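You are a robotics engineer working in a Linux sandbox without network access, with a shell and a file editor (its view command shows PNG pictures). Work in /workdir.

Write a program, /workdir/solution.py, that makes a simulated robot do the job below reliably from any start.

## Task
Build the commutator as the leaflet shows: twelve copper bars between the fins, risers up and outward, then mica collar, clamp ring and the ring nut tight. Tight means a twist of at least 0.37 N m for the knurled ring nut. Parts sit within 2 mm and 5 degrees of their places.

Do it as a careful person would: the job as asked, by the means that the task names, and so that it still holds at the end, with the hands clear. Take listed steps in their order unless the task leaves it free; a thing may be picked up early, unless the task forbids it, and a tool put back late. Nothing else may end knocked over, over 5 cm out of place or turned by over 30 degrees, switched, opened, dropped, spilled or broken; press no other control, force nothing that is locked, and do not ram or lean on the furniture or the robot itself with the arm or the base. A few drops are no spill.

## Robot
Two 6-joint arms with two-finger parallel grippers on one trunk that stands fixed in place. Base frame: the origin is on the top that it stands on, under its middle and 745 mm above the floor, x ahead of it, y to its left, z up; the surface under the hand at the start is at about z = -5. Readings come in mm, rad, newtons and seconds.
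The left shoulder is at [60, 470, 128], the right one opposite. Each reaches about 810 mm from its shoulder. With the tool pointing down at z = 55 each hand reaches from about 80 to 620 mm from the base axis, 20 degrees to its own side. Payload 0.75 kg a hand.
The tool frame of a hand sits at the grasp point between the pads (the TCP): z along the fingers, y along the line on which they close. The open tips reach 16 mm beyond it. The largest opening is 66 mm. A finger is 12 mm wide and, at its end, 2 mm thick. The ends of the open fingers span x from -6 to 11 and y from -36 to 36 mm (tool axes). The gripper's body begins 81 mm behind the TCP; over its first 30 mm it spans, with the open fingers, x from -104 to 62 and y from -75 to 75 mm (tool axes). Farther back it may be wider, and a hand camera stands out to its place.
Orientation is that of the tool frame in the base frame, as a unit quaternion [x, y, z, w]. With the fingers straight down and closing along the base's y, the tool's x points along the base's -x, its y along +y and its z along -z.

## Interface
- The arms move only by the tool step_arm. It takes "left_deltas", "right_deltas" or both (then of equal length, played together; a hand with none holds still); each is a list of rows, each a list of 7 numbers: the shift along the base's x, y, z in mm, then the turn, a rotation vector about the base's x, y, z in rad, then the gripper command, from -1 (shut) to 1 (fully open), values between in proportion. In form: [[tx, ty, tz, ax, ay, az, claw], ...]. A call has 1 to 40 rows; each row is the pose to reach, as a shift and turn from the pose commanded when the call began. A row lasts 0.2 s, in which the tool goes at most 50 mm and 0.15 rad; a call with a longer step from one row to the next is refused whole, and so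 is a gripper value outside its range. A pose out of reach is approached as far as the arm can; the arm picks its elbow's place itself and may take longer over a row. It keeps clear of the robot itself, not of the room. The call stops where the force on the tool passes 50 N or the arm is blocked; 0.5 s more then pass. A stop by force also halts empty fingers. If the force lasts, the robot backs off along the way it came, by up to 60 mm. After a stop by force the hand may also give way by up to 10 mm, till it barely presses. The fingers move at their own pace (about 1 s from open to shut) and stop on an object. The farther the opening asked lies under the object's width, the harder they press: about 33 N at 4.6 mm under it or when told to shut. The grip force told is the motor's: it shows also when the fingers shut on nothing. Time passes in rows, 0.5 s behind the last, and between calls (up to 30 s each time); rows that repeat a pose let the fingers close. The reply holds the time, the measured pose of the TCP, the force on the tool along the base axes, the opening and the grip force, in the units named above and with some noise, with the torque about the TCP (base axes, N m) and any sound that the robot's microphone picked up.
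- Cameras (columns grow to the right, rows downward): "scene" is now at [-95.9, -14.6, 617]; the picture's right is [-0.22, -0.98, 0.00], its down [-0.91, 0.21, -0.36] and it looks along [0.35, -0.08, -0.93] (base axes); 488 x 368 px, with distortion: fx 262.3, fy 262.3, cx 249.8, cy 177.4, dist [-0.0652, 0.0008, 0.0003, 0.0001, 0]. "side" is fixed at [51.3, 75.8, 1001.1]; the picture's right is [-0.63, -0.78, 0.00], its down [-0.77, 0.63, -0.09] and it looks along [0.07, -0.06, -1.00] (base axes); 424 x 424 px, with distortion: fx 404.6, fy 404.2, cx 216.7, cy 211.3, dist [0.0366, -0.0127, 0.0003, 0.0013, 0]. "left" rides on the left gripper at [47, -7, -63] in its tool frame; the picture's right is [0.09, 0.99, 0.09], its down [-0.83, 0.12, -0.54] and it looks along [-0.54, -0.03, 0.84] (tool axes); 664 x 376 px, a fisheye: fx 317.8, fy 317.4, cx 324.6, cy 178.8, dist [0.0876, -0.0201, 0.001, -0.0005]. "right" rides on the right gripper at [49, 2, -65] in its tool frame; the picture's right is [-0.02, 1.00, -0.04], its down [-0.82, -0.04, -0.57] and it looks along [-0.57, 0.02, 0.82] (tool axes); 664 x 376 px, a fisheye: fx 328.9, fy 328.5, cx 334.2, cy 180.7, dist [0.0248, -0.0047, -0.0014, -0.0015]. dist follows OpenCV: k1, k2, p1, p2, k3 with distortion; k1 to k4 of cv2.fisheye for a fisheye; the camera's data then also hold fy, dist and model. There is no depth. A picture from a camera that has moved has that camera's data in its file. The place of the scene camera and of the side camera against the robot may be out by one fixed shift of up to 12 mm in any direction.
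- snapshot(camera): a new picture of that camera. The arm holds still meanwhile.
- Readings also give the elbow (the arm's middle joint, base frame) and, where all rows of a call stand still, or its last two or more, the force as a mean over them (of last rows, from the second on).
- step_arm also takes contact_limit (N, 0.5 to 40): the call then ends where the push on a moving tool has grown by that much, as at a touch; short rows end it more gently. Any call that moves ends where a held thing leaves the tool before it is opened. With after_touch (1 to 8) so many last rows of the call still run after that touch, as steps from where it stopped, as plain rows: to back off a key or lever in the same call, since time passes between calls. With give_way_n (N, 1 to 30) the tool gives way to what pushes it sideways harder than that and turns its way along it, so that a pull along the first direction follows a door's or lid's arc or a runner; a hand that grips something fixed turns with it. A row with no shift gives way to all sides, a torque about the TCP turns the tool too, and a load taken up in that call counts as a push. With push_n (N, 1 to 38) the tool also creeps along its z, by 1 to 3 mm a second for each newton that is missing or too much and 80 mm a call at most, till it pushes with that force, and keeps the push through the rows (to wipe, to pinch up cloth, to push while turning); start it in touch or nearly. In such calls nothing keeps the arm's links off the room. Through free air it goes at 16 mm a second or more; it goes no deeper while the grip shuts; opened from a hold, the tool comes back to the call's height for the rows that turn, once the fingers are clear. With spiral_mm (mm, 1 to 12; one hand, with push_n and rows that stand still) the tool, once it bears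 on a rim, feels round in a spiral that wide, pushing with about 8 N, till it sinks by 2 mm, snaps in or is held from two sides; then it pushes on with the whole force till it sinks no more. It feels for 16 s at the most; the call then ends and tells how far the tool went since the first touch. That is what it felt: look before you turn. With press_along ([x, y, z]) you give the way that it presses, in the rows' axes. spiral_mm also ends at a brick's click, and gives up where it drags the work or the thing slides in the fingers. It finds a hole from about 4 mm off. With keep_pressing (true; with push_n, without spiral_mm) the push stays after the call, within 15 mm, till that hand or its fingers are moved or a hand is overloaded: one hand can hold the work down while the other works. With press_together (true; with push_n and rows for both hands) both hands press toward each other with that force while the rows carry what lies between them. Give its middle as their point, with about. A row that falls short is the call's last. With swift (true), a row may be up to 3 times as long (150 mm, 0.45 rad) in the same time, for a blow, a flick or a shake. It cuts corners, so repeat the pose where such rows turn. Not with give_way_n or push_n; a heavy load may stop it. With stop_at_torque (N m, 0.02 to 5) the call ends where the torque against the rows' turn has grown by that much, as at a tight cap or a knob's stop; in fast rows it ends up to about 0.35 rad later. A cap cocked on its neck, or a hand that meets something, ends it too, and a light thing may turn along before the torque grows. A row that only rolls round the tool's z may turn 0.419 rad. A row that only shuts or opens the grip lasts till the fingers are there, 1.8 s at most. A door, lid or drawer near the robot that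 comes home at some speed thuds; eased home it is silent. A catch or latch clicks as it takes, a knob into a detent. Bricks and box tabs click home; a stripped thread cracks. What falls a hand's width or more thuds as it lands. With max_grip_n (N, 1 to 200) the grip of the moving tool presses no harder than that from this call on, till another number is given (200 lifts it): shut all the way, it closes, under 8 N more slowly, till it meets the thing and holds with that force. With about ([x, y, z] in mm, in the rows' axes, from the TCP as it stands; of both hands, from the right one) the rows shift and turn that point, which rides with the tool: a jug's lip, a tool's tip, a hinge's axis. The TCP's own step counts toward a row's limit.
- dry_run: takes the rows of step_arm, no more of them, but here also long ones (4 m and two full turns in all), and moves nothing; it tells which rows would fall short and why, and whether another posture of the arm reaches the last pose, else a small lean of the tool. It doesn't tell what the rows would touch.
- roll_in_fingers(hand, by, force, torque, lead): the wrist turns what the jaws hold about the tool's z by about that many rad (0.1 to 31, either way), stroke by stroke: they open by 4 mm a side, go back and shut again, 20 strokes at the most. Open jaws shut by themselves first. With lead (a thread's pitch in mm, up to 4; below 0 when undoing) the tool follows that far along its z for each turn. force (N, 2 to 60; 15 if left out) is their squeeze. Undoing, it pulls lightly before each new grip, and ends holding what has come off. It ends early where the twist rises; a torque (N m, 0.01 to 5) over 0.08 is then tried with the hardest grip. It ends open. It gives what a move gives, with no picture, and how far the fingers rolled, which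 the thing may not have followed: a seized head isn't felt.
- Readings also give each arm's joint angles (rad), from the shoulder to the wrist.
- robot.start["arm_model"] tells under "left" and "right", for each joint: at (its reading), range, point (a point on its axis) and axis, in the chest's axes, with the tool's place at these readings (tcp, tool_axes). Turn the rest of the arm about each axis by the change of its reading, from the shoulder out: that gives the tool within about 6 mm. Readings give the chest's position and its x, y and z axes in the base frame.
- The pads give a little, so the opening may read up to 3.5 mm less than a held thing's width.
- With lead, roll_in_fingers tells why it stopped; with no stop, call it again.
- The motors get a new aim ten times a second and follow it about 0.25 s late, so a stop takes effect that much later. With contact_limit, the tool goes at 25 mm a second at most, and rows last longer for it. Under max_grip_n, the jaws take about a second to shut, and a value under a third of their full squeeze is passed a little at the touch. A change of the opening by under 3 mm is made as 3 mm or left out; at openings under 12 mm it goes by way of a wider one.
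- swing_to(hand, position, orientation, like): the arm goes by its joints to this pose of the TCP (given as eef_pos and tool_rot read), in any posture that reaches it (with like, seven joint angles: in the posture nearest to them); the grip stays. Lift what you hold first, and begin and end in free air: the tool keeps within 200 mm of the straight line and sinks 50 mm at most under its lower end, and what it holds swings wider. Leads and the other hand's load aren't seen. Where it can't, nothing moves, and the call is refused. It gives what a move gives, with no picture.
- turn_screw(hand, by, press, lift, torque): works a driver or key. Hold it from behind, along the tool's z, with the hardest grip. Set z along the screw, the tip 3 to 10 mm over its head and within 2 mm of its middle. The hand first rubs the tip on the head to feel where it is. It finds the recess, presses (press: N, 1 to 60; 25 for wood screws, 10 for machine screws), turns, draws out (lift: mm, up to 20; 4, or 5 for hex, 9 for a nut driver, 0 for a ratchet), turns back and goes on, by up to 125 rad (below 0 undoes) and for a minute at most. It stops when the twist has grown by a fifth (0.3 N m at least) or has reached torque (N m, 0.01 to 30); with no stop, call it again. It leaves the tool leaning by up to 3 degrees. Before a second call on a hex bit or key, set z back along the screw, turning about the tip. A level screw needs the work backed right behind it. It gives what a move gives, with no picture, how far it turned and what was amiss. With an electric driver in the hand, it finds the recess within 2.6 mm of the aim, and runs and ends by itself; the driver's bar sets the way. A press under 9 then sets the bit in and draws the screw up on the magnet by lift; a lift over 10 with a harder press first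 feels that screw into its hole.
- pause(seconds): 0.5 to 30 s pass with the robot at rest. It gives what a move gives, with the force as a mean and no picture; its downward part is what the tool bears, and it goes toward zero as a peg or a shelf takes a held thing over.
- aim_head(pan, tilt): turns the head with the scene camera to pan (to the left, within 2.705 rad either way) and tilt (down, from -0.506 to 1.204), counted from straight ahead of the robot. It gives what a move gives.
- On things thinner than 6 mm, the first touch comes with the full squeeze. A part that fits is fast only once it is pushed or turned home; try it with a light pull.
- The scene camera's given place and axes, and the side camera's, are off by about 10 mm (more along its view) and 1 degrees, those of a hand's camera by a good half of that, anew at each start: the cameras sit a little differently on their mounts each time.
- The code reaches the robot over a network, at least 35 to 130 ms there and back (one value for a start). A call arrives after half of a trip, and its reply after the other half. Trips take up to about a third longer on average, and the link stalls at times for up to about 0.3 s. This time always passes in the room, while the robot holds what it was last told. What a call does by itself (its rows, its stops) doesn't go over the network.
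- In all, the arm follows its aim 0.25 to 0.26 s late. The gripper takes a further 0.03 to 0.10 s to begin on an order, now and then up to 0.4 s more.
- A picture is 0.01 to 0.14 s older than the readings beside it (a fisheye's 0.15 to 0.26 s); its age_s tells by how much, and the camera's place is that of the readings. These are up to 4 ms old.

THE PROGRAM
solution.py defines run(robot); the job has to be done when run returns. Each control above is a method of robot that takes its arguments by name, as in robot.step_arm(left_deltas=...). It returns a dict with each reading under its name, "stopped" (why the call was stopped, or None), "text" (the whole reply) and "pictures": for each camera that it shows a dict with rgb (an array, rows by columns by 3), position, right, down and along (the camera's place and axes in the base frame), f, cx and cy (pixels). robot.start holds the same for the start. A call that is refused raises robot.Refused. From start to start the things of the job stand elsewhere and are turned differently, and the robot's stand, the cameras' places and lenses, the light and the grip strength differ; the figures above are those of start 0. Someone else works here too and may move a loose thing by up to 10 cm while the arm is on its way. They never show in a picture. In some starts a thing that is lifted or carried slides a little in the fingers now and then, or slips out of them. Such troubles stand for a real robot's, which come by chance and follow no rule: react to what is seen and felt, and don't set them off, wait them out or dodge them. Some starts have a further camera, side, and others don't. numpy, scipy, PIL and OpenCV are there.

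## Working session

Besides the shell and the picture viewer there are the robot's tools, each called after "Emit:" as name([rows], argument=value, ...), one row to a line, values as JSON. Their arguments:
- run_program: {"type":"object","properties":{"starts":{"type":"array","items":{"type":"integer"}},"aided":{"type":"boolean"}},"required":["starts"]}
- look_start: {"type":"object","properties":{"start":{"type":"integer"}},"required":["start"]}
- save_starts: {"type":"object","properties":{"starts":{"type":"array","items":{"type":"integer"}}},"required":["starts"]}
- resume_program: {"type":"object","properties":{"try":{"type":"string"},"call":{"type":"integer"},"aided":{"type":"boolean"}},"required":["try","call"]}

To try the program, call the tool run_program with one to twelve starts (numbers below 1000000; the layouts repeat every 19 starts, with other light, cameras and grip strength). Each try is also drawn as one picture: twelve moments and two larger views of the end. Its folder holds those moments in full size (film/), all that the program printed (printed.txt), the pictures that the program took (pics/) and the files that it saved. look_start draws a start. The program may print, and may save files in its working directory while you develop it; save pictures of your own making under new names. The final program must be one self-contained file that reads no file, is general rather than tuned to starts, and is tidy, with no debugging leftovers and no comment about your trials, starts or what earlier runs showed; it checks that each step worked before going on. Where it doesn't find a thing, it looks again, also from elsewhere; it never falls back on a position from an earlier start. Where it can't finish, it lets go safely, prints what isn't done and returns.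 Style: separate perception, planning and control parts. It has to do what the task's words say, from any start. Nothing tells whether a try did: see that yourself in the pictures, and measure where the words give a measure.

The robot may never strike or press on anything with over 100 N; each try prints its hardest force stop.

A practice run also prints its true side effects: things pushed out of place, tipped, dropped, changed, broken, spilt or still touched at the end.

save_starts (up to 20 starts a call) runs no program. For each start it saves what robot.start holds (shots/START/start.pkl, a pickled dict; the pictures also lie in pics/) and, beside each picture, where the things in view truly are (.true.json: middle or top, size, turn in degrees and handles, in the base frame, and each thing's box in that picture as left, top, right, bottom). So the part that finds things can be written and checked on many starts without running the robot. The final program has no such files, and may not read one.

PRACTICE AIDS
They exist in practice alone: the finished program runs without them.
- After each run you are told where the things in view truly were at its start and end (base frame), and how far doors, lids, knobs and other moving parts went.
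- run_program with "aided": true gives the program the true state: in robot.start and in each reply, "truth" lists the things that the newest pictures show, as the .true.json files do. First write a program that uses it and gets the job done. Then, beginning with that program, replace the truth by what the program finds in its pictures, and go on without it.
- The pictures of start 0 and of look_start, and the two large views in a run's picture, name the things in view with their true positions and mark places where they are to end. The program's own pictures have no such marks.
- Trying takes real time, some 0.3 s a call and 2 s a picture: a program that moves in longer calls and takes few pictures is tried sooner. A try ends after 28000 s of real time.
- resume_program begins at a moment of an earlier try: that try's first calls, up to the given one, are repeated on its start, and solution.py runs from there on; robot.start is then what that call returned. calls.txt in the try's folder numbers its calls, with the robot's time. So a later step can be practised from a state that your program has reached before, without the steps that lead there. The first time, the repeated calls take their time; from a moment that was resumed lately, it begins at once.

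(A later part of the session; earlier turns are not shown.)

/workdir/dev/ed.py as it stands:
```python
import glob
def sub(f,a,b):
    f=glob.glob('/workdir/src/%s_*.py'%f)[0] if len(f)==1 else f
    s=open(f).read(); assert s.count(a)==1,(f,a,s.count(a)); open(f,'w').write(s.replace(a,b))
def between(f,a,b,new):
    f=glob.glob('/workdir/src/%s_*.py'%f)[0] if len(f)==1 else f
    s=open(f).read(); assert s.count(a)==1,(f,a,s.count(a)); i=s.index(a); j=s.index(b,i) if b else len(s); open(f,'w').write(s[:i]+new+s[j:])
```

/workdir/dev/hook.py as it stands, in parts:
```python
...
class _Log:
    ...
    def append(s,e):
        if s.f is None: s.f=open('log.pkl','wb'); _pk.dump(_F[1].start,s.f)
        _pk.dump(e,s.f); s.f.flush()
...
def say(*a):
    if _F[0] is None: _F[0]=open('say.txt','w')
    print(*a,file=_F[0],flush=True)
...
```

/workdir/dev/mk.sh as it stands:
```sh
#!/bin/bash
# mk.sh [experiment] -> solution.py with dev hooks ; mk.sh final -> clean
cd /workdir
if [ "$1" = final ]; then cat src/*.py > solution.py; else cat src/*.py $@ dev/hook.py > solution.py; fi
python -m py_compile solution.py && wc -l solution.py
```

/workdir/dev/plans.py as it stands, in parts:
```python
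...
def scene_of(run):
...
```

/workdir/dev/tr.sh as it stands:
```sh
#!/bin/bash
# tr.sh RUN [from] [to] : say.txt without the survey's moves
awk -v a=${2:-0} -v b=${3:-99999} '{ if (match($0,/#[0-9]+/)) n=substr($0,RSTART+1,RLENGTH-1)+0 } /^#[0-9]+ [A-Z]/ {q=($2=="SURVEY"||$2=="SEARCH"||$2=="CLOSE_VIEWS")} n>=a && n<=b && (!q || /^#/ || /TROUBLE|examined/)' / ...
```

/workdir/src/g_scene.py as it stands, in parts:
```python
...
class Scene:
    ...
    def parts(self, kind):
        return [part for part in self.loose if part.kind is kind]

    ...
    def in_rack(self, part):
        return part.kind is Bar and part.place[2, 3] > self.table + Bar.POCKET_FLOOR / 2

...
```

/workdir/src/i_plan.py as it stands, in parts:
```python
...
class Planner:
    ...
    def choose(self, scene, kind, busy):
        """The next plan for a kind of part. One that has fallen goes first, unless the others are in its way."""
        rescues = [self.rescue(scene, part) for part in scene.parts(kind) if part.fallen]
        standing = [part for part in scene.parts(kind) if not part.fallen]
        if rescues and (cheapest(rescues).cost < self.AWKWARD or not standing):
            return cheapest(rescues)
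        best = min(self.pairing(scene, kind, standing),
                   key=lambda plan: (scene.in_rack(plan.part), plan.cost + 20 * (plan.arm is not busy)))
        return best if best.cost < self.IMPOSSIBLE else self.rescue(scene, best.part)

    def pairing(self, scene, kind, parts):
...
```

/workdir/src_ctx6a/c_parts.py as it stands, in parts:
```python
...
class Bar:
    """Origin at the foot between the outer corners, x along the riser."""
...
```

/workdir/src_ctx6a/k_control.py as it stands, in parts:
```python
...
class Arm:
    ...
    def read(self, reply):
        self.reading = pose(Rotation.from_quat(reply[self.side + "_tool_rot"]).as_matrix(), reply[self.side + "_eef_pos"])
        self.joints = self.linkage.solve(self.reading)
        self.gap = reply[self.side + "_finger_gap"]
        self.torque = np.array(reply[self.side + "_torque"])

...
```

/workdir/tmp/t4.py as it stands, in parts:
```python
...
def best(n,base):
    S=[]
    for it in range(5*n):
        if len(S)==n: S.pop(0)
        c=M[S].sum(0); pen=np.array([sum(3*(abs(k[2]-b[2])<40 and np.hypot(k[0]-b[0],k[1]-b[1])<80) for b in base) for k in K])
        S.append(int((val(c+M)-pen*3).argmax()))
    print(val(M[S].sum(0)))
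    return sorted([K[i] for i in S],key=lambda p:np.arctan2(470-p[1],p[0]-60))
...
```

Emit:
run_program(starts=[5,11,14,17,19,31])

```text
start 5: the program ran to its end; ended at 2254 s after 840 calls; force stops 0; side effects: none; picture: runs/026_start5/film.png
truly, at the start (base frame, mm): copper bar middle [159.0, 187.0, 29.0], turned -14.0 degrees; copper bar middle [156.0, 142.0, 29.0], turned -3.0 degrees; copper bar middle [154.0, 97.0, 29.0], turned -3.0 degrees; copper bar middle [228.0, 183.0, 29.0], turned -2.0 degrees; copper bar middle [226.0, 138.0, 29.0], turned -3.0 degrees; copper bar middle [224.0, 94.0, 29.0], turned -3.0 degrees; copper bar middle [196.0, -203.0, 29.0], turned -3.0 degrees; copper bar middle [193.0, -247.0, 29.0], turned -3.0 degrees; copper bar middle [190.0, -291.0, 29.0], turned -14.0 degrees; copper bar middle [265.0, -207.0, 29.0], turned -3.0 degrees; copper bar middle [263.0, -252.0, 29.0], turned -3.0 degrees; copper bar middle [260.0, -296.0, 29.0], turned -3.0 degrees; mica collar middle [419.0, 152.0, 8.0], turned -71.0 degrees; steel clamp ring middle [391.0, -250.0, 10.0], turned -93.0 degrees; knurled ring nut middle [495.0, -300.0, 5.0], turned -62.0 degrees; pocket block middle [186.0, 140.0, 7.0], turned -93.0 degrees
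truly, at the end (base frame, mm): copper bar middle [275.0, -17.0, 47.0], turned 116.0 degrees; copper bar middle [238.0, -10.0, 35.0], turned 131.0 degrees; copper bar middle [259.0, -32.0, 47.0], turned 148.0 degrees; copper bar middle [333.0, -36.0, 47.0], turned 27.0 degrees; copper bar middle [318.0, -20.0, 47.0], turned 57.0 degrees; copper bar middle [297.0, -12.0, 47.0], turned 88.0 degrees; copper bar middle [252.0, -53.0, 47.0], turned 176.0 degrees; copper bar middle [271.0, -92.0, 47.0], turned -123.0 degrees; copper bar middle [257.0, -75.0, 47.0], turned -153.0 degrees; copper bar middle [292.0, -99.0, 47.0], turned -93.0 degrees; copper bar middle [314.0, -94.0, 47.0], turned -63.0 degrees; copper bar middle [331.0, -79.0, 47.0], turned -34.0 degrees; mica collar middle [419.0, 152.0, 8.0], turned -71.0 degrees; steel clamp ring middle [391.0, -250.0, 10.0], turned -93.0 degrees; knurled ring nut middle [495.0, -300.0, 5.0], turned -62.0 degrees; pocket block middle [223.0, -249.0, 7.0], turned -94.0 degrees
trouble #127 let go copper bar no 1 at 0.86
trouble #216 let go copper bar no 2 at 0.22
trouble #553 something keeps the fingers from a copper bar
trouble #626 something keeps the fingers from a copper bar
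trouble #695 something keeps the fingers from a copper bar
trouble #766 something keeps the fingers from a copper bar
trouble #834 something keeps the fingers from a copper bar
Not done: 1 x copper bar not fitted, 1 x mica collar not fitted, 1 x clamp ring not fitted, 1 x ring nut not fitted, ring nut not made tight in its seat (something keeps the fingers from a copper bar).
cpu 425 MB 250

start 11: the program ran to its end; ended at 1882 s after 737 calls; force stops 0; side effects: none; picture: runs/026_start11/film.png
truly, at the start (base frame, mm): copper bar middle [30.0, 199.0, 22.0], turned -1.0 degrees; copper bar middle [29.0, 156.0, 22.0], turned -1.0 degrees; copper bar middle [28.0, 113.0, 22.0], turned -11.0 degrees; copper bar middle [98.0, 198.0, 22.0], turned -1.0 degrees; copper bar middle [97.0, 154.0, 22.0], turned 2.0 degrees; copper bar middle [96.0, 110.0, 22.0], turned -1.0 degrees; copper bar middle [78.0, -188.0, 22.0], turned 3.0 degrees; copper bar middle [80.0, -232.0, 22.0], turned 3.0 degrees; copper bar middle [83.0, -275.0, 22.0], turned 3.0 degrees; copper bar middle [146.0, -184.0, 22.0], turned 3.0 degrees; copper bar middle [148.0, -228.0, 22.0], turned 3.0 degrees; copper bar middle [150.0, -272.0, 22.0], turned -9.0 degrees; mica collar middle [292.0, -150.0, 2.0], turned -110.0 degrees; steel clamp ring middle [262.0, 132.0, 4.0], turned -54.0 degrees; knurled ring nut middle [292.0, -263.0, -2.0], turned -101.0 degrees; leaflet middle [514.0, 33.0, 125.0], turned -88.0 degrees
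truly, at the end (base frame, mm): copper bar middle [206.0, 18.0, 40.0], turned 89.0 degrees; copper bar middle [185.0, 13.0, 40.0], turned 119.0 degrees; copper bar middle [98.0, 16.0, 2.0], turned 134.0 degrees; copper bar middle [163.0, -23.0, 40.0], turned 179.0 degrees; copper bar middle [227.0, 12.0, 40.0], turned 60.0 degrees; copper bar middle [241.0, -4.0, 40.0], turned 29.0 degrees; copper bar middle [168.0, -44.0, 40.0], turned -151.0 degrees; copper bar middle [183.0, -59.0, 40.0], turned -121.0 degrees; copper bar middle [203.0, -66.0, 40.0], turned -91.0 degrees; copper bar middle [225.0, -61.0, 40.0], turned -62.0 degrees; copper bar middle [246.0, -25.0, 40.0], turned -2.0 degrees; copper bar middle [240.0, -45.0, 40.0], turned -32.0 degrees; mica collar middle [292.0, -150.0, 2.0], turned -110.0 degrees; steel clamp ring middle [262.0, 132.0, 4.0], turned -54.0 degrees; knurled ring nut middle [292.0, -263.0, -2.0], turned -101.0 degrees; pocket block middle [109.0, -230.0, 1.0], turned -87.0 degrees
trouble #85 let go copper bar no 1 at 0.60
trouble #292 let go copper bar no 2 at 0.49
trouble #486 let go copper bar no 3 at 0.60
trouble #556 a copper bar is not where it was seen
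trouble #633 something keeps the fingers from a copper bar
trouble #700 a pose is out of reach
trouble #703 a pose is out of reach
trouble #711 a pose is out of reach
trouble #714 something holds up the left hand
trouble #717 something holds up the left hand
trouble #729 a pose is out of reach
trouble #732 a pose is out of reach
Not done: 1 x copper bar not fitted, 1 x mica collar not fitted, 1 x clamp ring not fitted, 1 x ring nut not fitted, ring nut not made tight in its seat (a pose is out of reach).
cpu 266 MB 250

start 14: the program ran to its end; ended at 2787 s after 1126 calls; force stops 0; side effects: none; picture: runs/026_start14/film.png
truly, at the start (base frame, mm): copper bar middle [98.0, 124.0, 21.0], turned -6.0 degrees; copper bar middle [93.0, 81.0, 21.0], turned -6.0 degrees; copper bar middle [89.0, 39.0, 21.0], turned -6.0 degrees; copper bar middle [164.0, 117.0, 21.0], turned -6.0 degrees; copper bar middle [160.0, 75.0, 21.0], turned -6.0 degrees; copper bar middle [156.0, 32.0, 21.0], turned -1.0 degrees; copper bar middle [148.0, -174.0, 21.0], turned -22.0 degrees; copper bar middle [137.0, -215.0, 21.0], turned -15.0 degrees; copper bar middle [126.0, -257.0, 21.0], turned -15.0 degrees; copper bar middle [212.0, -191.0, 21.0], turned -15.0 degrees; copper bar middle [201.0, -233.0, 21.0], turned -23.0 degrees; copper bar middle [190.0, -274.0, 21.0], turned -15.0 degrees; mica collar middle [317.0, -218.0, 1.0], turned -75.0 degrees; steel clamp ring middle [316.0, 196.0, 3.0], turned -165.0 degrees; knurled ring nut middle [231.0, -342.0, -3.0], turned -56.0 degrees; leaflet middle [511.0, 10.0, 120.0], turned -91.0 degrees
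truly, at the end (base frame, mm): copper bar middle [286.0, -35.0, 38.0], turned 32.0 degrees; copper bar middle [249.0, -15.0, 38.0], turned 93.0 degrees; copper bar middle [228.0, -21.0, 38.0], turned 121.0 degrees; copper bar middle [270.0, -20.0, 38.0], turned 62.0 degrees; copper bar middle [214.0, -37.0, 38.0], turned 152.0 degrees; copper bar middle [292.0, -55.0, 38.0], turned 2.0 degrees; copper bar middle [215.0, -78.0, 38.0], turned -147.0 degrees; copper bar middle [231.0, -92.0, 38.0], turned -117.0 degrees; copper bar middle [210.0, -58.0, 38.0], turned -178.0 degrees; copper bar middle [252.0, -98.0, 38.0], turned -88.0 degrees; copper bar middle [272.0, -91.0, 38.0], turned -58.0 degrees; copper bar middle [287.0, -76.0, 38.0], turned -28.0 degrees; mica collar middle [250.0, -56.0, 58.0], turned -53.0 degrees; steel clamp ring middle [250.0, -56.0, 62.0], turned -176.0 degrees; knurled ring nut middle [250.0, -56.0, 79.0], turned 52.0 degrees; pocket block middle [164.0, -223.0, 0.0], turned -105.0 degrees
trouble #86 let go copper bar no 1 at 0.12
trouble #203 let go copper bar no 2 at 0.77
trouble #494 let go copper bar no 3 at 0.49
trouble #630 let go copper bar no 4 at 0.85
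trouble #785 let go mica collar no 5 at 0.50
trouble #874 let go clamp ring no 6 at 0.65
trouble #960 let go ring nut no 7 at 0.36
twist 0.62
Done: twelve bars, the collar and the clamp ring are fitted, and the ring nut is tight.
cpu 314 MB 249

start 17: the program ran to its end; ended at 1716 s after 741 calls; force stops 0; side effects: none; picture: runs/026_start17/film.png
truly, at the start (base frame, mm): copper bar middle [148.0, 180.0, 22.0], turned 10.0 degrees; copper bar middle [156.0, 138.0, 22.0], turned 10.0 degrees; copper bar middle [163.0, 96.0, 22.0], turned 10.0 degrees; copper bar middle [213.0, 192.0, 22.0], turned 10.0 degrees; copper bar middle [221.0, 150.0, 22.0], turned 10.0 degrees; copper bar middle [228.0, 108.0, 22.0], turned 10.0 degrees; copper bar middle [233.0, -196.0, 22.0], turned 33.0 degrees; copper bar middle [256.0, -232.0, 22.0], turned 33.0 degrees; copper bar middle [280.0, -268.0, 22.0], turned 41.0 degrees; copper bar middle [289.0, -160.0, 22.0], turned 33.0 degrees; copper bar middle [312.0, -196.0, 22.0], turned 27.0 degrees; copper bar middle [335.0, -232.0, 22.0], turned 33.0 degrees; mica collar middle [447.0, -24.0, 2.0], turned -57.0 degrees; steel clamp ring middle [405.0, 162.0, 4.0], turned -89.0 degrees; knurled ring nut middle [402.0, -126.0, -1.0], turned -72.0 degrees; pocket block middle [280.0, -217.0, 1.0], turned -57.0 degrees
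truly, at the end (base frame, mm): copper bar middle [298.0, 46.0, 39.0], turned 100.0 degrees; copper bar middle [279.0, 37.0, 39.0], turned 130.0 degrees; copper bar middle [267.0, 20.0, 39.0], turned 160.0 degrees; copper bar middle [336.0, 32.0, 39.0], turned 40.0 degrees; copper bar middle [319.0, 44.0, 39.0], turned 70.0 degrees; copper bar middle [346.0, 13.0, 39.0], turned 10.0 degrees; copper bar middle [265.0, -1.0, 39.0], turned -172.0 degrees; copper bar middle [291.0, -32.0, 39.0], turned -109.0 degrees; copper bar middle [274.0, -20.0, 39.0], turned -140.0 degrees; copper bar middle [312.0, -34.0, 39.0], turned -80.0 degrees; copper bar middle [332.0, -25.0, 39.0], turned -50.0 degrees; copper bar middle [344.0, -8.0, 39.0], turned -21.0 degrees; mica collar middle [305.0, 6.0, 58.0], turned -76.0 degrees; steel clamp ring middle [306.0, 6.0, 62.0], turned 31.0 degrees; knurled ring nut middle [305.0, 6.0, 80.0], turned -96.0 degrees; pocket block middle [279.0, -217.0, 1.0], turned -57.0 degrees
trouble #328 a mica collar is not where it was seen
trouble #390 let go mica collar no 1 at 0.18
trouble #487 let go clamp ring no 2 at 0.96
trouble #571 let go ring nut no 3 at 0.52
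twist 0.58
Done: twelve bars, the collar and the clamp ring are fitted, and the ring nut is tight.
cpu 111 MB 240

start 19: the program ran to its end; ended at 3484 s after 1333 calls; force stops 0; side effects: none; picture: runs/026_start19/film.png
truly, at the start (base frame, mm): copper bar middle [51.0, 187.0, 24.0], turned 45.0 degrees; copper bar middle [87.0, 162.0, 24.0], turned 56.0 degrees; copper bar middle [122.0, 138.0, 24.0], turned 56.0 degrees; copper bar middle [89.0, 241.0, 24.0], turned 56.0 degrees; copper bar middle [124.0, 217.0, 24.0], turned 59.0 degrees; copper bar middle [161.0, 193.0, 24.0], turned 66.0 degrees; copper bar middle [168.0, -170.0, 24.0], turned -1.0 degrees; copper bar middle [168.0, -213.0, 24.0], turned -1.0 degrees; copper bar middle [168.0, -256.0, 24.0], turned -1.0 degrees; copper bar middle [235.0, -171.0, 24.0], turned -1.0 degrees; copper bar middle [234.0, -213.0, 24.0], turned -1.0 degrees; copper bar middle [234.0, -256.0, 24.0], turned -1.0 degrees; mica collar middle [278.0, 192.0, 4.0], turned -59.0 degrees; steel clamp ring middle [351.0, -14.0, 6.0], turned -88.0 degrees; knurled ring nut middle [295.0, -321.0, 1.0], turned 23.0 degrees; leaflet middle [515.0, 111.0, 136.0], turned -75.0 degrees
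truly, at the end (base frame, mm): copper bar middle [189.0, 12.0, 41.0], turned 165.0 degrees; copper bar middle [218.0, 41.0, 41.0], turned 105.0 degrees; copper bar middle [199.0, 31.0, 41.0], turned 134.0 degrees; copper bar middle [239.0, 41.0, 41.0], turned 76.0 degrees; copper bar middle [258.0, 30.0, 41.0], turned 45.0 degrees; copper bar middle [189.0, -9.0, 41.0], turned -165.0 degrees; copper bar middle [268.0, 12.0, 41.0], turned 14.0 degrees; copper bar middle [218.0, -38.0, 41.0], turned -105.0 degrees; copper bar middle [257.0, -28.0, 41.0], turned -46.0 degrees; copper bar middle [238.0, -38.0, 41.0], turned -77.0 degrees; copper bar middle [199.0, -28.0, 41.0], turned -135.0 degrees; copper bar middle [268.0, -9.0, 41.0], turned -15.0 degrees; mica collar middle [228.0, 1.0, 61.0], turned -57.0 degrees; steel clamp ring middle [229.0, 0.0, 65.0], turned 136.0 degrees; knurled ring nut middle [228.0, 2.0, 82.0], turned -22.0 degrees; pocket block middle [196.0, -213.0, 3.0], turned -90.0 degrees
trouble #104 let go copper bar no 1 at 0.62
trouble #179 stopped in row 4 (left hand): the held thing left the tool; the commanded pose is now the 
trouble #274 stopped in row 5 (left hand): the held thing left the tool; the commanded pose is now the 
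trouble #426 stopped in row 15 (right hand): the held thing left the tool; the commanded pose is now th
trouble #530 let go copper bar no 2 at 0.19
trouble #607 let go copper bar no 3 at 0.12
trouble #853 let go mica collar no 4 at 0.22
trouble #951 let go clamp ring no 5 at 0.95
trouble #1099 let go ring nut no 6 at 0.88
trouble #1157 stopped in row 7 (right hand): the held thing left the tool; the commanded pose is now the
twist 0.67
Done: twelve bars, the collar and the clamp ring are fitted, and the ring nut is tight.
cpu 533 MB 252

start 31: the program ran to its end; ended at 1991 s after 804 calls; force stops 0; side effects: none; picture: runs/026_start31/film.png
truly, at the start (base frame, mm): copper bar middle [247.0, 161.0, 23.0], turned -47.0 degrees; copper bar middle [216.0, 132.0, 23.0], turned -47.0 degrees; copper bar middle [184.0, 103.0, 23.0], turned -47.0 degrees; copper bar middle [292.0, 112.0, 23.0], turned -37.0 degrees; copper bar middle [261.0, 83.0, 23.0], turned -47.0 degrees; copper bar middle [230.0, 54.0, 23.0], turned -47.0 degrees; copper bar middle [181.0, -195.0, 23.0], turned 15.0 degrees; copper bar middle [192.0, -237.0, 23.0], turned 15.0 degrees; copper bar middle [203.0, -278.0, 23.0], turned 15.0 degrees; copper bar middle [245.0, -178.0, 23.0], turned 24.0 degrees; copper bar middle [256.0, -220.0, 23.0], turned 15.0 degrees; copper bar middle [267.0, -261.0, 23.0], turned 14.0 degrees; mica collar middle [335.0, -196.0, 3.0], turned -85.0 degrees; steel clamp ring middle [448.0, 29.0, 5.0], turned 6.0 degrees; knurled ring nut middle [281.0, -405.0, -1.0], turned -91.0 degrees; pocket block middle [219.0, -229.0, 2.0], turned -75.0 degrees
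truly, at the end (base frame, mm): copper bar middle [308.0, -43.0, 40.0], turned 58.0 degrees; copper bar middle [267.0, -41.0, 40.0], turned 117.0 degrees; copper bar middle [251.0, -55.0, 40.0], turned 147.0 degrees; copper bar middle [323.0, -58.0, 40.0], turned 27.0 degrees; copper bar middle [288.0, -36.0, 40.0], turned 86.0 degrees; copper bar middle [244.0, -75.0, 40.0], turned 176.0 degrees; copper bar middle [249.0, -96.0, 40.0], turned -152.0 degrees; copper bar middle [263.0, -112.0, 40.0], turned -122.0 degrees; copper bar middle [327.0, -79.0, 40.0], turned -3.0 degrees; copper bar middle [284.0, -118.0, 40.0], turned -92.0 degrees; copper bar middle [304.0, -114.0, 40.0], turned -63.0 degrees; copper bar middle [320.0, -100.0, 40.0], turned -33.0 degrees; mica collar middle [285.0, -78.0, 60.0], turned -113.0 degrees; steel clamp ring middle [286.0, -78.0, 64.0], turned -84.0 degrees; knurled ring nut middle [286.0, -77.0, 81.0], turned -148.0 degrees; pocket block middle [219.0, -230.0, 2.0], turned -75.0 degrees
trouble #133 let go copper bar no 1 at 0.65
trouble #342 let go copper bar no 2 at 0.40
trouble #510 let go mica collar no 3 at 0.37
trouble #597 let go clamp ring no 4 at 0.89
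trouble #662 a ring nut is not where it was seen
twist 0.65
Done: twelve bars, the collar and the clamp ring are fitted, and the ring nut is tight.
cpu 212 MB 247
```

```bash
cd /workdir && grep -A16 -m1 SEARCH runs/024_start28/say.txt | tail -5 | cut -c1-100; dev/tr.sh 026_start5 120 560 | grep -E "tumble|RESCUE|DROPPED|TROUBLE|plan|SEARCH" | cut -c1-130; dev/tr.sh 026_start5 540 553; echo; dev/tr.sh 026_start11 540 740 | grep -E -B1 "tumble|RESCUE|DROPPED|TROUBLE|plan|HAND_OVER|SET_DOWN" | grep -v -E "^--|CHOOSE|IDENT" | cut -c1-200
```

```text
    ring nut [357.6 147.8 -11.7   0.    0.   -0. ] 0.39
    copper bar [131.5 208.4  -4.7   0.    0.   18. ] 0.38
    copper bar [196.7 218.   -4.4   0.    0.   10.8] 0.37
#75 CHOOSE  copper bar 
   plan left 4.19 [202.8 175.5  -4.4   0.    0.    9. ] lean 0 tilt 0 slant 0 width 18.1 34 roll 0.2
DROPPED copper bar 0.86 [245.19 -16.64 142.42]
TROUBLE let go copper bar no 1 at 0.86
#177 SEARCH 
 tumble 0.46 [239.7 -8.7 9.6 -0.1 -0.2 131.1] lean 0
 plan right 4.67 [196.4 -247. 2.3 0. 0. -1.6] lean 0 tilt 0 slant 0 width 19.1 35 roll -0.52 -> [272.9 -92.8 20.3 0. 0. -123.2] 1.
 plan right 4.68 [199.3 -202.2 2.3 0. 0. -2.7] lean 0 tilt 0 slant 0 width 19.1 35 roll -0.44 -> [257.5 -75.5 20.3 0. 0. -153.2] 2
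DROPPED copper bar 0.22 [207.48 -187.08 137.65]
TROUBLE let go copper bar no 2 at 0.22
#267 SEARCH 
 tumble 0.49 [198. -196.7 25.7 27. -50.5 28.2] lean 90
 plan right 4.85 [198. -196.7 25.7 27. -50.5 28.2] lean 90 tilt 105 slant 21 width 16.2 31 roll -0.39 RESCUE
 plan right 5.97 [160.2 0.2 -4.6 0. 0. 180.] lean 0 tilt 0 slant 0 width 19.1 35 roll -0.2 -> [252.7 -52.8 20.3 0. 0. 176.8] -0.37
 plan right 4.63 [268.9 -207.1 2.4 0. 0. -3.2] lean 0 tilt 0 slant 0 width 19.1 35 roll -0.62 -> [294.9 -100. 20.3 0. 0. -93.2] 1.
 plan right 4.82 [265.9 -252. 2.4 0. 0. -3.6] lean 0 tilt 0 slant 0 width 19.1 35 roll -0.7 -> [317.6 -95.3 20.3 0. 0. -63.2] 0.49
 plan right 5.13 [194.1 -292.6 2. 0. 0. -14.4] lean 0 tilt 15 slant 15 width 19.1 35 roll -0.28 -> [257.5 -75.5 20.3 0. 0. -153.2]
 plan right 5.17 [263.3 -297.1 2.1 0. 0. -4.5] lean 0 tilt 0 slant 0 width 19.1 35 roll -0.79 -> [334.9 -79.9 20.3 0. 0. -33.2] -0
 plan left 5.76 [158. 97.3 2.5 0. 0. -3.6] lean 0 tilt 0 slant 0 width 19.1 35 roll 0.29 -> [260. -30.8 20.3 0. 0. 146.8] -2.21 sl
 plan left 6.06 [230.3 138.2 2. 0. 0. -3.] lean 0 tilt 15 slant 15 width 19.1 35 roll 0.72 -> [322. -17.9 20.3 0. 0. 56.8] -0.63 s
 plan left 6.29 [232.1 183.1 2.4 0. 0. -1.6] lean 0 tilt 15 slant 15 width 19.1 35 roll 0.8 -> [337.4 -35.2 20.3 0. 0. 26.8] 0.02 
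#538 SEARCH 
 tumble 0.45 [239.7 -8.7 9.9 -0.1 -0.3 131.1] lean 0
 plan right 10.76 [239.7 -8.7 9.9 -0.1 -0.3 131.1] lean 0 tilt 15 slant 15 width 19.1 35 roll 0.62 -> [342.1 -57.8 20.3 0. 0. -3.2
TROUBLE something keeps the fingers from a copper bar
#547 SUSPECTS copper bar 
 [[242.0, -11.0, 49.0], [252.0, -11.0, 14.0], [505.0, -62.0, 77.0]]
#547 IDENTIFY copper bar 
 tumble 0.45 [239.7 -8.7 9.9 -0.1 -0.3 131.1] lean 0
#547 CHOOSE copper bar 
 plan right 10.76 [239.7 -8.7 9.9 -0.1 -0.3 131.1] lean 0 tilt 15 slant 15 width 19.1 35 roll 0.62 -> [342.1 -57.8 20.3 0. 0. -3.2] 2.64 slack 42.0
#547 TAKE 
 #549 r move [230.9 -12.8 102.3] left [-0.2 0.6 -0.9 -0.2 0.2 0.2] F [-0.3, 0.8, 3.8] gap 36.0 
 #550 find 386 score 0.58 sight 155 [239.8 -7.9 9.4 -0.1 -0.4 131.5] vs exp [0.5 -0.5 -0.5 -0.1 -0.1 0.4]
 #551 r move [234.7 -8.9 83.4] left [0.7 -0.6 0.6 -0.1 -0. -0.1] F [-1.3, 0.1, 4.2] gap 36.0 
 #552 find 386 score 0.55 sight 180 [239.7 -8. 9.2 -0.1 0. 131.2] vs exp [-0. 0.1 -0.1 0.2 0.3 -0.3]
 #553 r move [237.7 -5.8 67.8] left [2.5 -4.6 -5.8 -1.2 0.1 -0.3] F [-5.0, -7.0, 6.8] gap 35.7 T
TROUBLE something keeps the fingers from a copper bar
#553 FREE
#553 RELEASE 

 tumble 0.46 [89. 65. 0.9 -33.7 -46.3 143.8] lean 89
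 plan left 5.56 [89. 65. 0.9 -33.7 -46.3 143.8] lean 89 tilt 105 slant 21 width 15.9 31 roll -2.01 RESCUE
 #556 find 386 score 0.02 sight 86 [90.7 71.2 0. -33. -46.8 144.6] vs exp [1.9 1.3 -6. 0.1 -0.8 -1.8]
TROUBLE a copper bar is not where it was seen
 tumble 0.46 [121.7 32.9 0.4 -42.1 -38.8 132.4] lean 89
 plan right 22.18 [121.7 32.9 0.4 -42.1 -38.8 132.4] lean 89 tilt 85 slant 15 width 15.9 24 roll 0.53 RESCUE
 #633 r move [121.1 19. 11.1] left [1.8 -0.3 -10.9 -0.3 -0.1 0.3] F [-4.2, -8.3, 18.1] gap 23.5 T
TROUBLE something keeps the fingers from a copper bar
 tumble 0.49 [120.7 33.8 1.5 -41.7 -39.3 133.3] lean 90
 plan right 21.35 [120.7 33.8 1.5 -41.7 -39.3 133.3] lean 90 tilt 90 slant 14 width 49.1 64 roll -0.7 RESCUE
 #700 step_arm ["right hand out of reach, approached as far as the arm can: row 3 (row 3: the arm would meet the robot's body; short by 6.0 mm and 0.0 rad)"]
TROUBLE a pose is out of reach
 #703 step_arm ["right hand out of reach, approached as far as the arm can: row 2 (row 2: the arm would meet the robot's body; short by 6.0 mm and 0.017 rad)"]
TROUBLE a pose is out of reach
 plan left 27.88 [120.1 33.6 -1.6 -41.5 -39.5 133.4] lean 89 tilt 90 slant 28 width 49.1 64 roll 1.81 RESCUE
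 #711 step_arm ["left hand out of reach, approached as far as the arm can: row 18 (row 18: the arm would meet the robot's body; short by 6.0 mm and 0.0 rad)"]
TROUBLE a pose is out of reach
 #713 grip [44.] gap 43.7 pad [100.4 27.5 41.6]
TROUBLE something holds up the left hand
 #716 grip [52.] gap 51.7 pad [84.9 39.3 44.2]
TROUBLE something holds up the left hand
 plan right 30.19 [120.1 33.6 -1.6 -41.5 -39.5 133.4] lean 89 tilt 90 slant 13 width 49.1 64 roll -0.72 RESCUE
 #729 step_arm ["right hand out of reach, approached as far as the arm can: row 4 (row 4: the arm would meet the robot's body; short by 4.0 mm and 0.0 rad)"]
TROUBLE a pose is out of reach
 #732 step_arm ["right hand out of reach, approached as far as the arm can: row 2 (row 2: the arm would meet the robot's body; short by 8.0 mm and 0.017 rad)"]
TROUBLE a pose is out of reach
```

```bash
cd /workdir && python - <<'E'
import glob,re
for d in sorted(glob.glob('runs/02[456]*')):
    t=open(d+'/say.txt').read(); b=t.split('SEARCH',1)[1].split('\n')[1:]
    L=[]
    for l in b:
        m=re.match(r'\s+([a-z ]+) \[(.*?)\] ([\d.]+)',l)
        if not m: break
        L.append((m[1],float(m[3])))
    print(d[5:],len(L),'bars',sum(n=='copper bar' for n,s in L),min(s for n,s in L if n=='copper bar'),[(n[:5],s) for n,s in L if n!='copper bar'])
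E
```

```text
024_start20 15 bars 12 0.43 [('mica ', 0.57), ('clamp', 0.46), ('ring ', 0.43)]
024_start21 15 bars 12 0.44 [('ring ', 0.56), ('mica ', 0.55), ('clamp', 0.5)]
024_start22 15 bars 12 0.4 [('ring ', 0.52), ('mica ', 0.46), ('clamp', 0.42)]
024_start23 15 bars 12 0.42 [('mica ', 0.57), ('ring ', 0.45), ('clamp', 0.41)]
024_start25 15 bars 12 0.41 [('mica ', 0.63), ('ring ', 0.44), ('clamp', 0.36)]
024_start26 15 bars 12 0.34 [('mica ', 0.54), ('ring ', 0.49), ('clamp', 0.39)]
024_start27 15 bars 12 0.39 [('mica ', 0.54), ('ring ', 0.48), ('clamp', 0.44)]
024_start28 14 bars 11 0.37 [('mica ', 0.58), ('clamp', 0.45), ('ring ', 0.39)]
024_start29 15 bars 12 0.44 [('mica ', 0.53), ('clamp', 0.48), ('ring ', 0.47)]
024_start37 15 bars 12 0.43 [('ring ', 0.56), ('clamp', 0.5), ('mica ', 0.49)]
025_start12 15 bars 12 0.38 [('mica ', 0.57), ('clamp', 0.46), ('ring ', 0.45)]
025_start16 15 bars 12 0.43 [('ring ', 0.51), ('mica ', 0.49), ('clamp', 0.45)]
025_start32 15 bars 12 0.45 [('ring ', 0.57), ('mica ', 0.56), ('clamp', 0.48)]
025_start34 15 bars 12 0.45 [('mica ', 0.6), ('ring ', 0.48), ('clamp', 0.47)]
025_start35 15 bars 12 0.32 [('ring ', 0.5), ('clamp', 0.48), ('mica ', 0.47)]
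025_start9 15 bars 12 0.36 [('mica ', 0.57), ('clamp', 0.45), ('ring ', 0.44)]
026_start11 15 bars 12 0.38 [('mica ', 0.57), ('ring ', 0.55), ('clamp', 0.42)]
026_start14 15 bars 12 0.35 [('mica ', 0.62), ('ring ', 0.55), ('clamp', 0.46)]
026_start17 15 bars 12 0.36 [('mica ', 0.48), ('ring ', 0.45), ('clamp', 0.45)]
026_start19 15 bars 12 0.37 [('mica ', 0.56), ('ring ', 0.46), ('clamp', 0.43)]
026_start31 15 bars 12 0.43 [('mica ', 0.57), ('ring ', 0.55), ('clamp', 0.45)]
026_start5 15 bars 12 0.44 [('mica ', 0.52), ('ring ', 0.47), ('clamp', 0.42)]
```

```bash
cd /workdir && python - <<'E'
exec(open('dev/ed.py').read())
sub('g','''part.place[2, 3] > self.table + Bar.POCKET_FLOOR / 2''','''abs(part.place[2, 3] - self.table - Bar.POCKET_FLOOR) < 3.3''')
sub('i','''        return best if best.cost < self.IMPOSSIBLE else self.rescue(scene, best.part)
''','''        if best.cost < self.AWKWARD:
            return best
        rescue = self.rescue(scene, best.part)
        return best if best.cost < rescue.cost + self.DETOUR else rescue
''')
E
python - <<'E'
__name__='x'; exec(open('/workdir/dev/plans.py').read())
z=[]
for d in sorted(glob.glob('/workdir/runs/02[456]*')):
    sc,P=scene_of(d.split('/')[-1]); z+=[p.place[2,3]-sc.table for p in sc.parts(Bar)]
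print(np.percentile(z,[0,1,50,99,100]))
E
rm -rf runs/01[789]* runs/02[012]*; dev/mk.sh
```

```text
[5.358 5.487 6.017 6.65  6.867]
2030 solution.py
```

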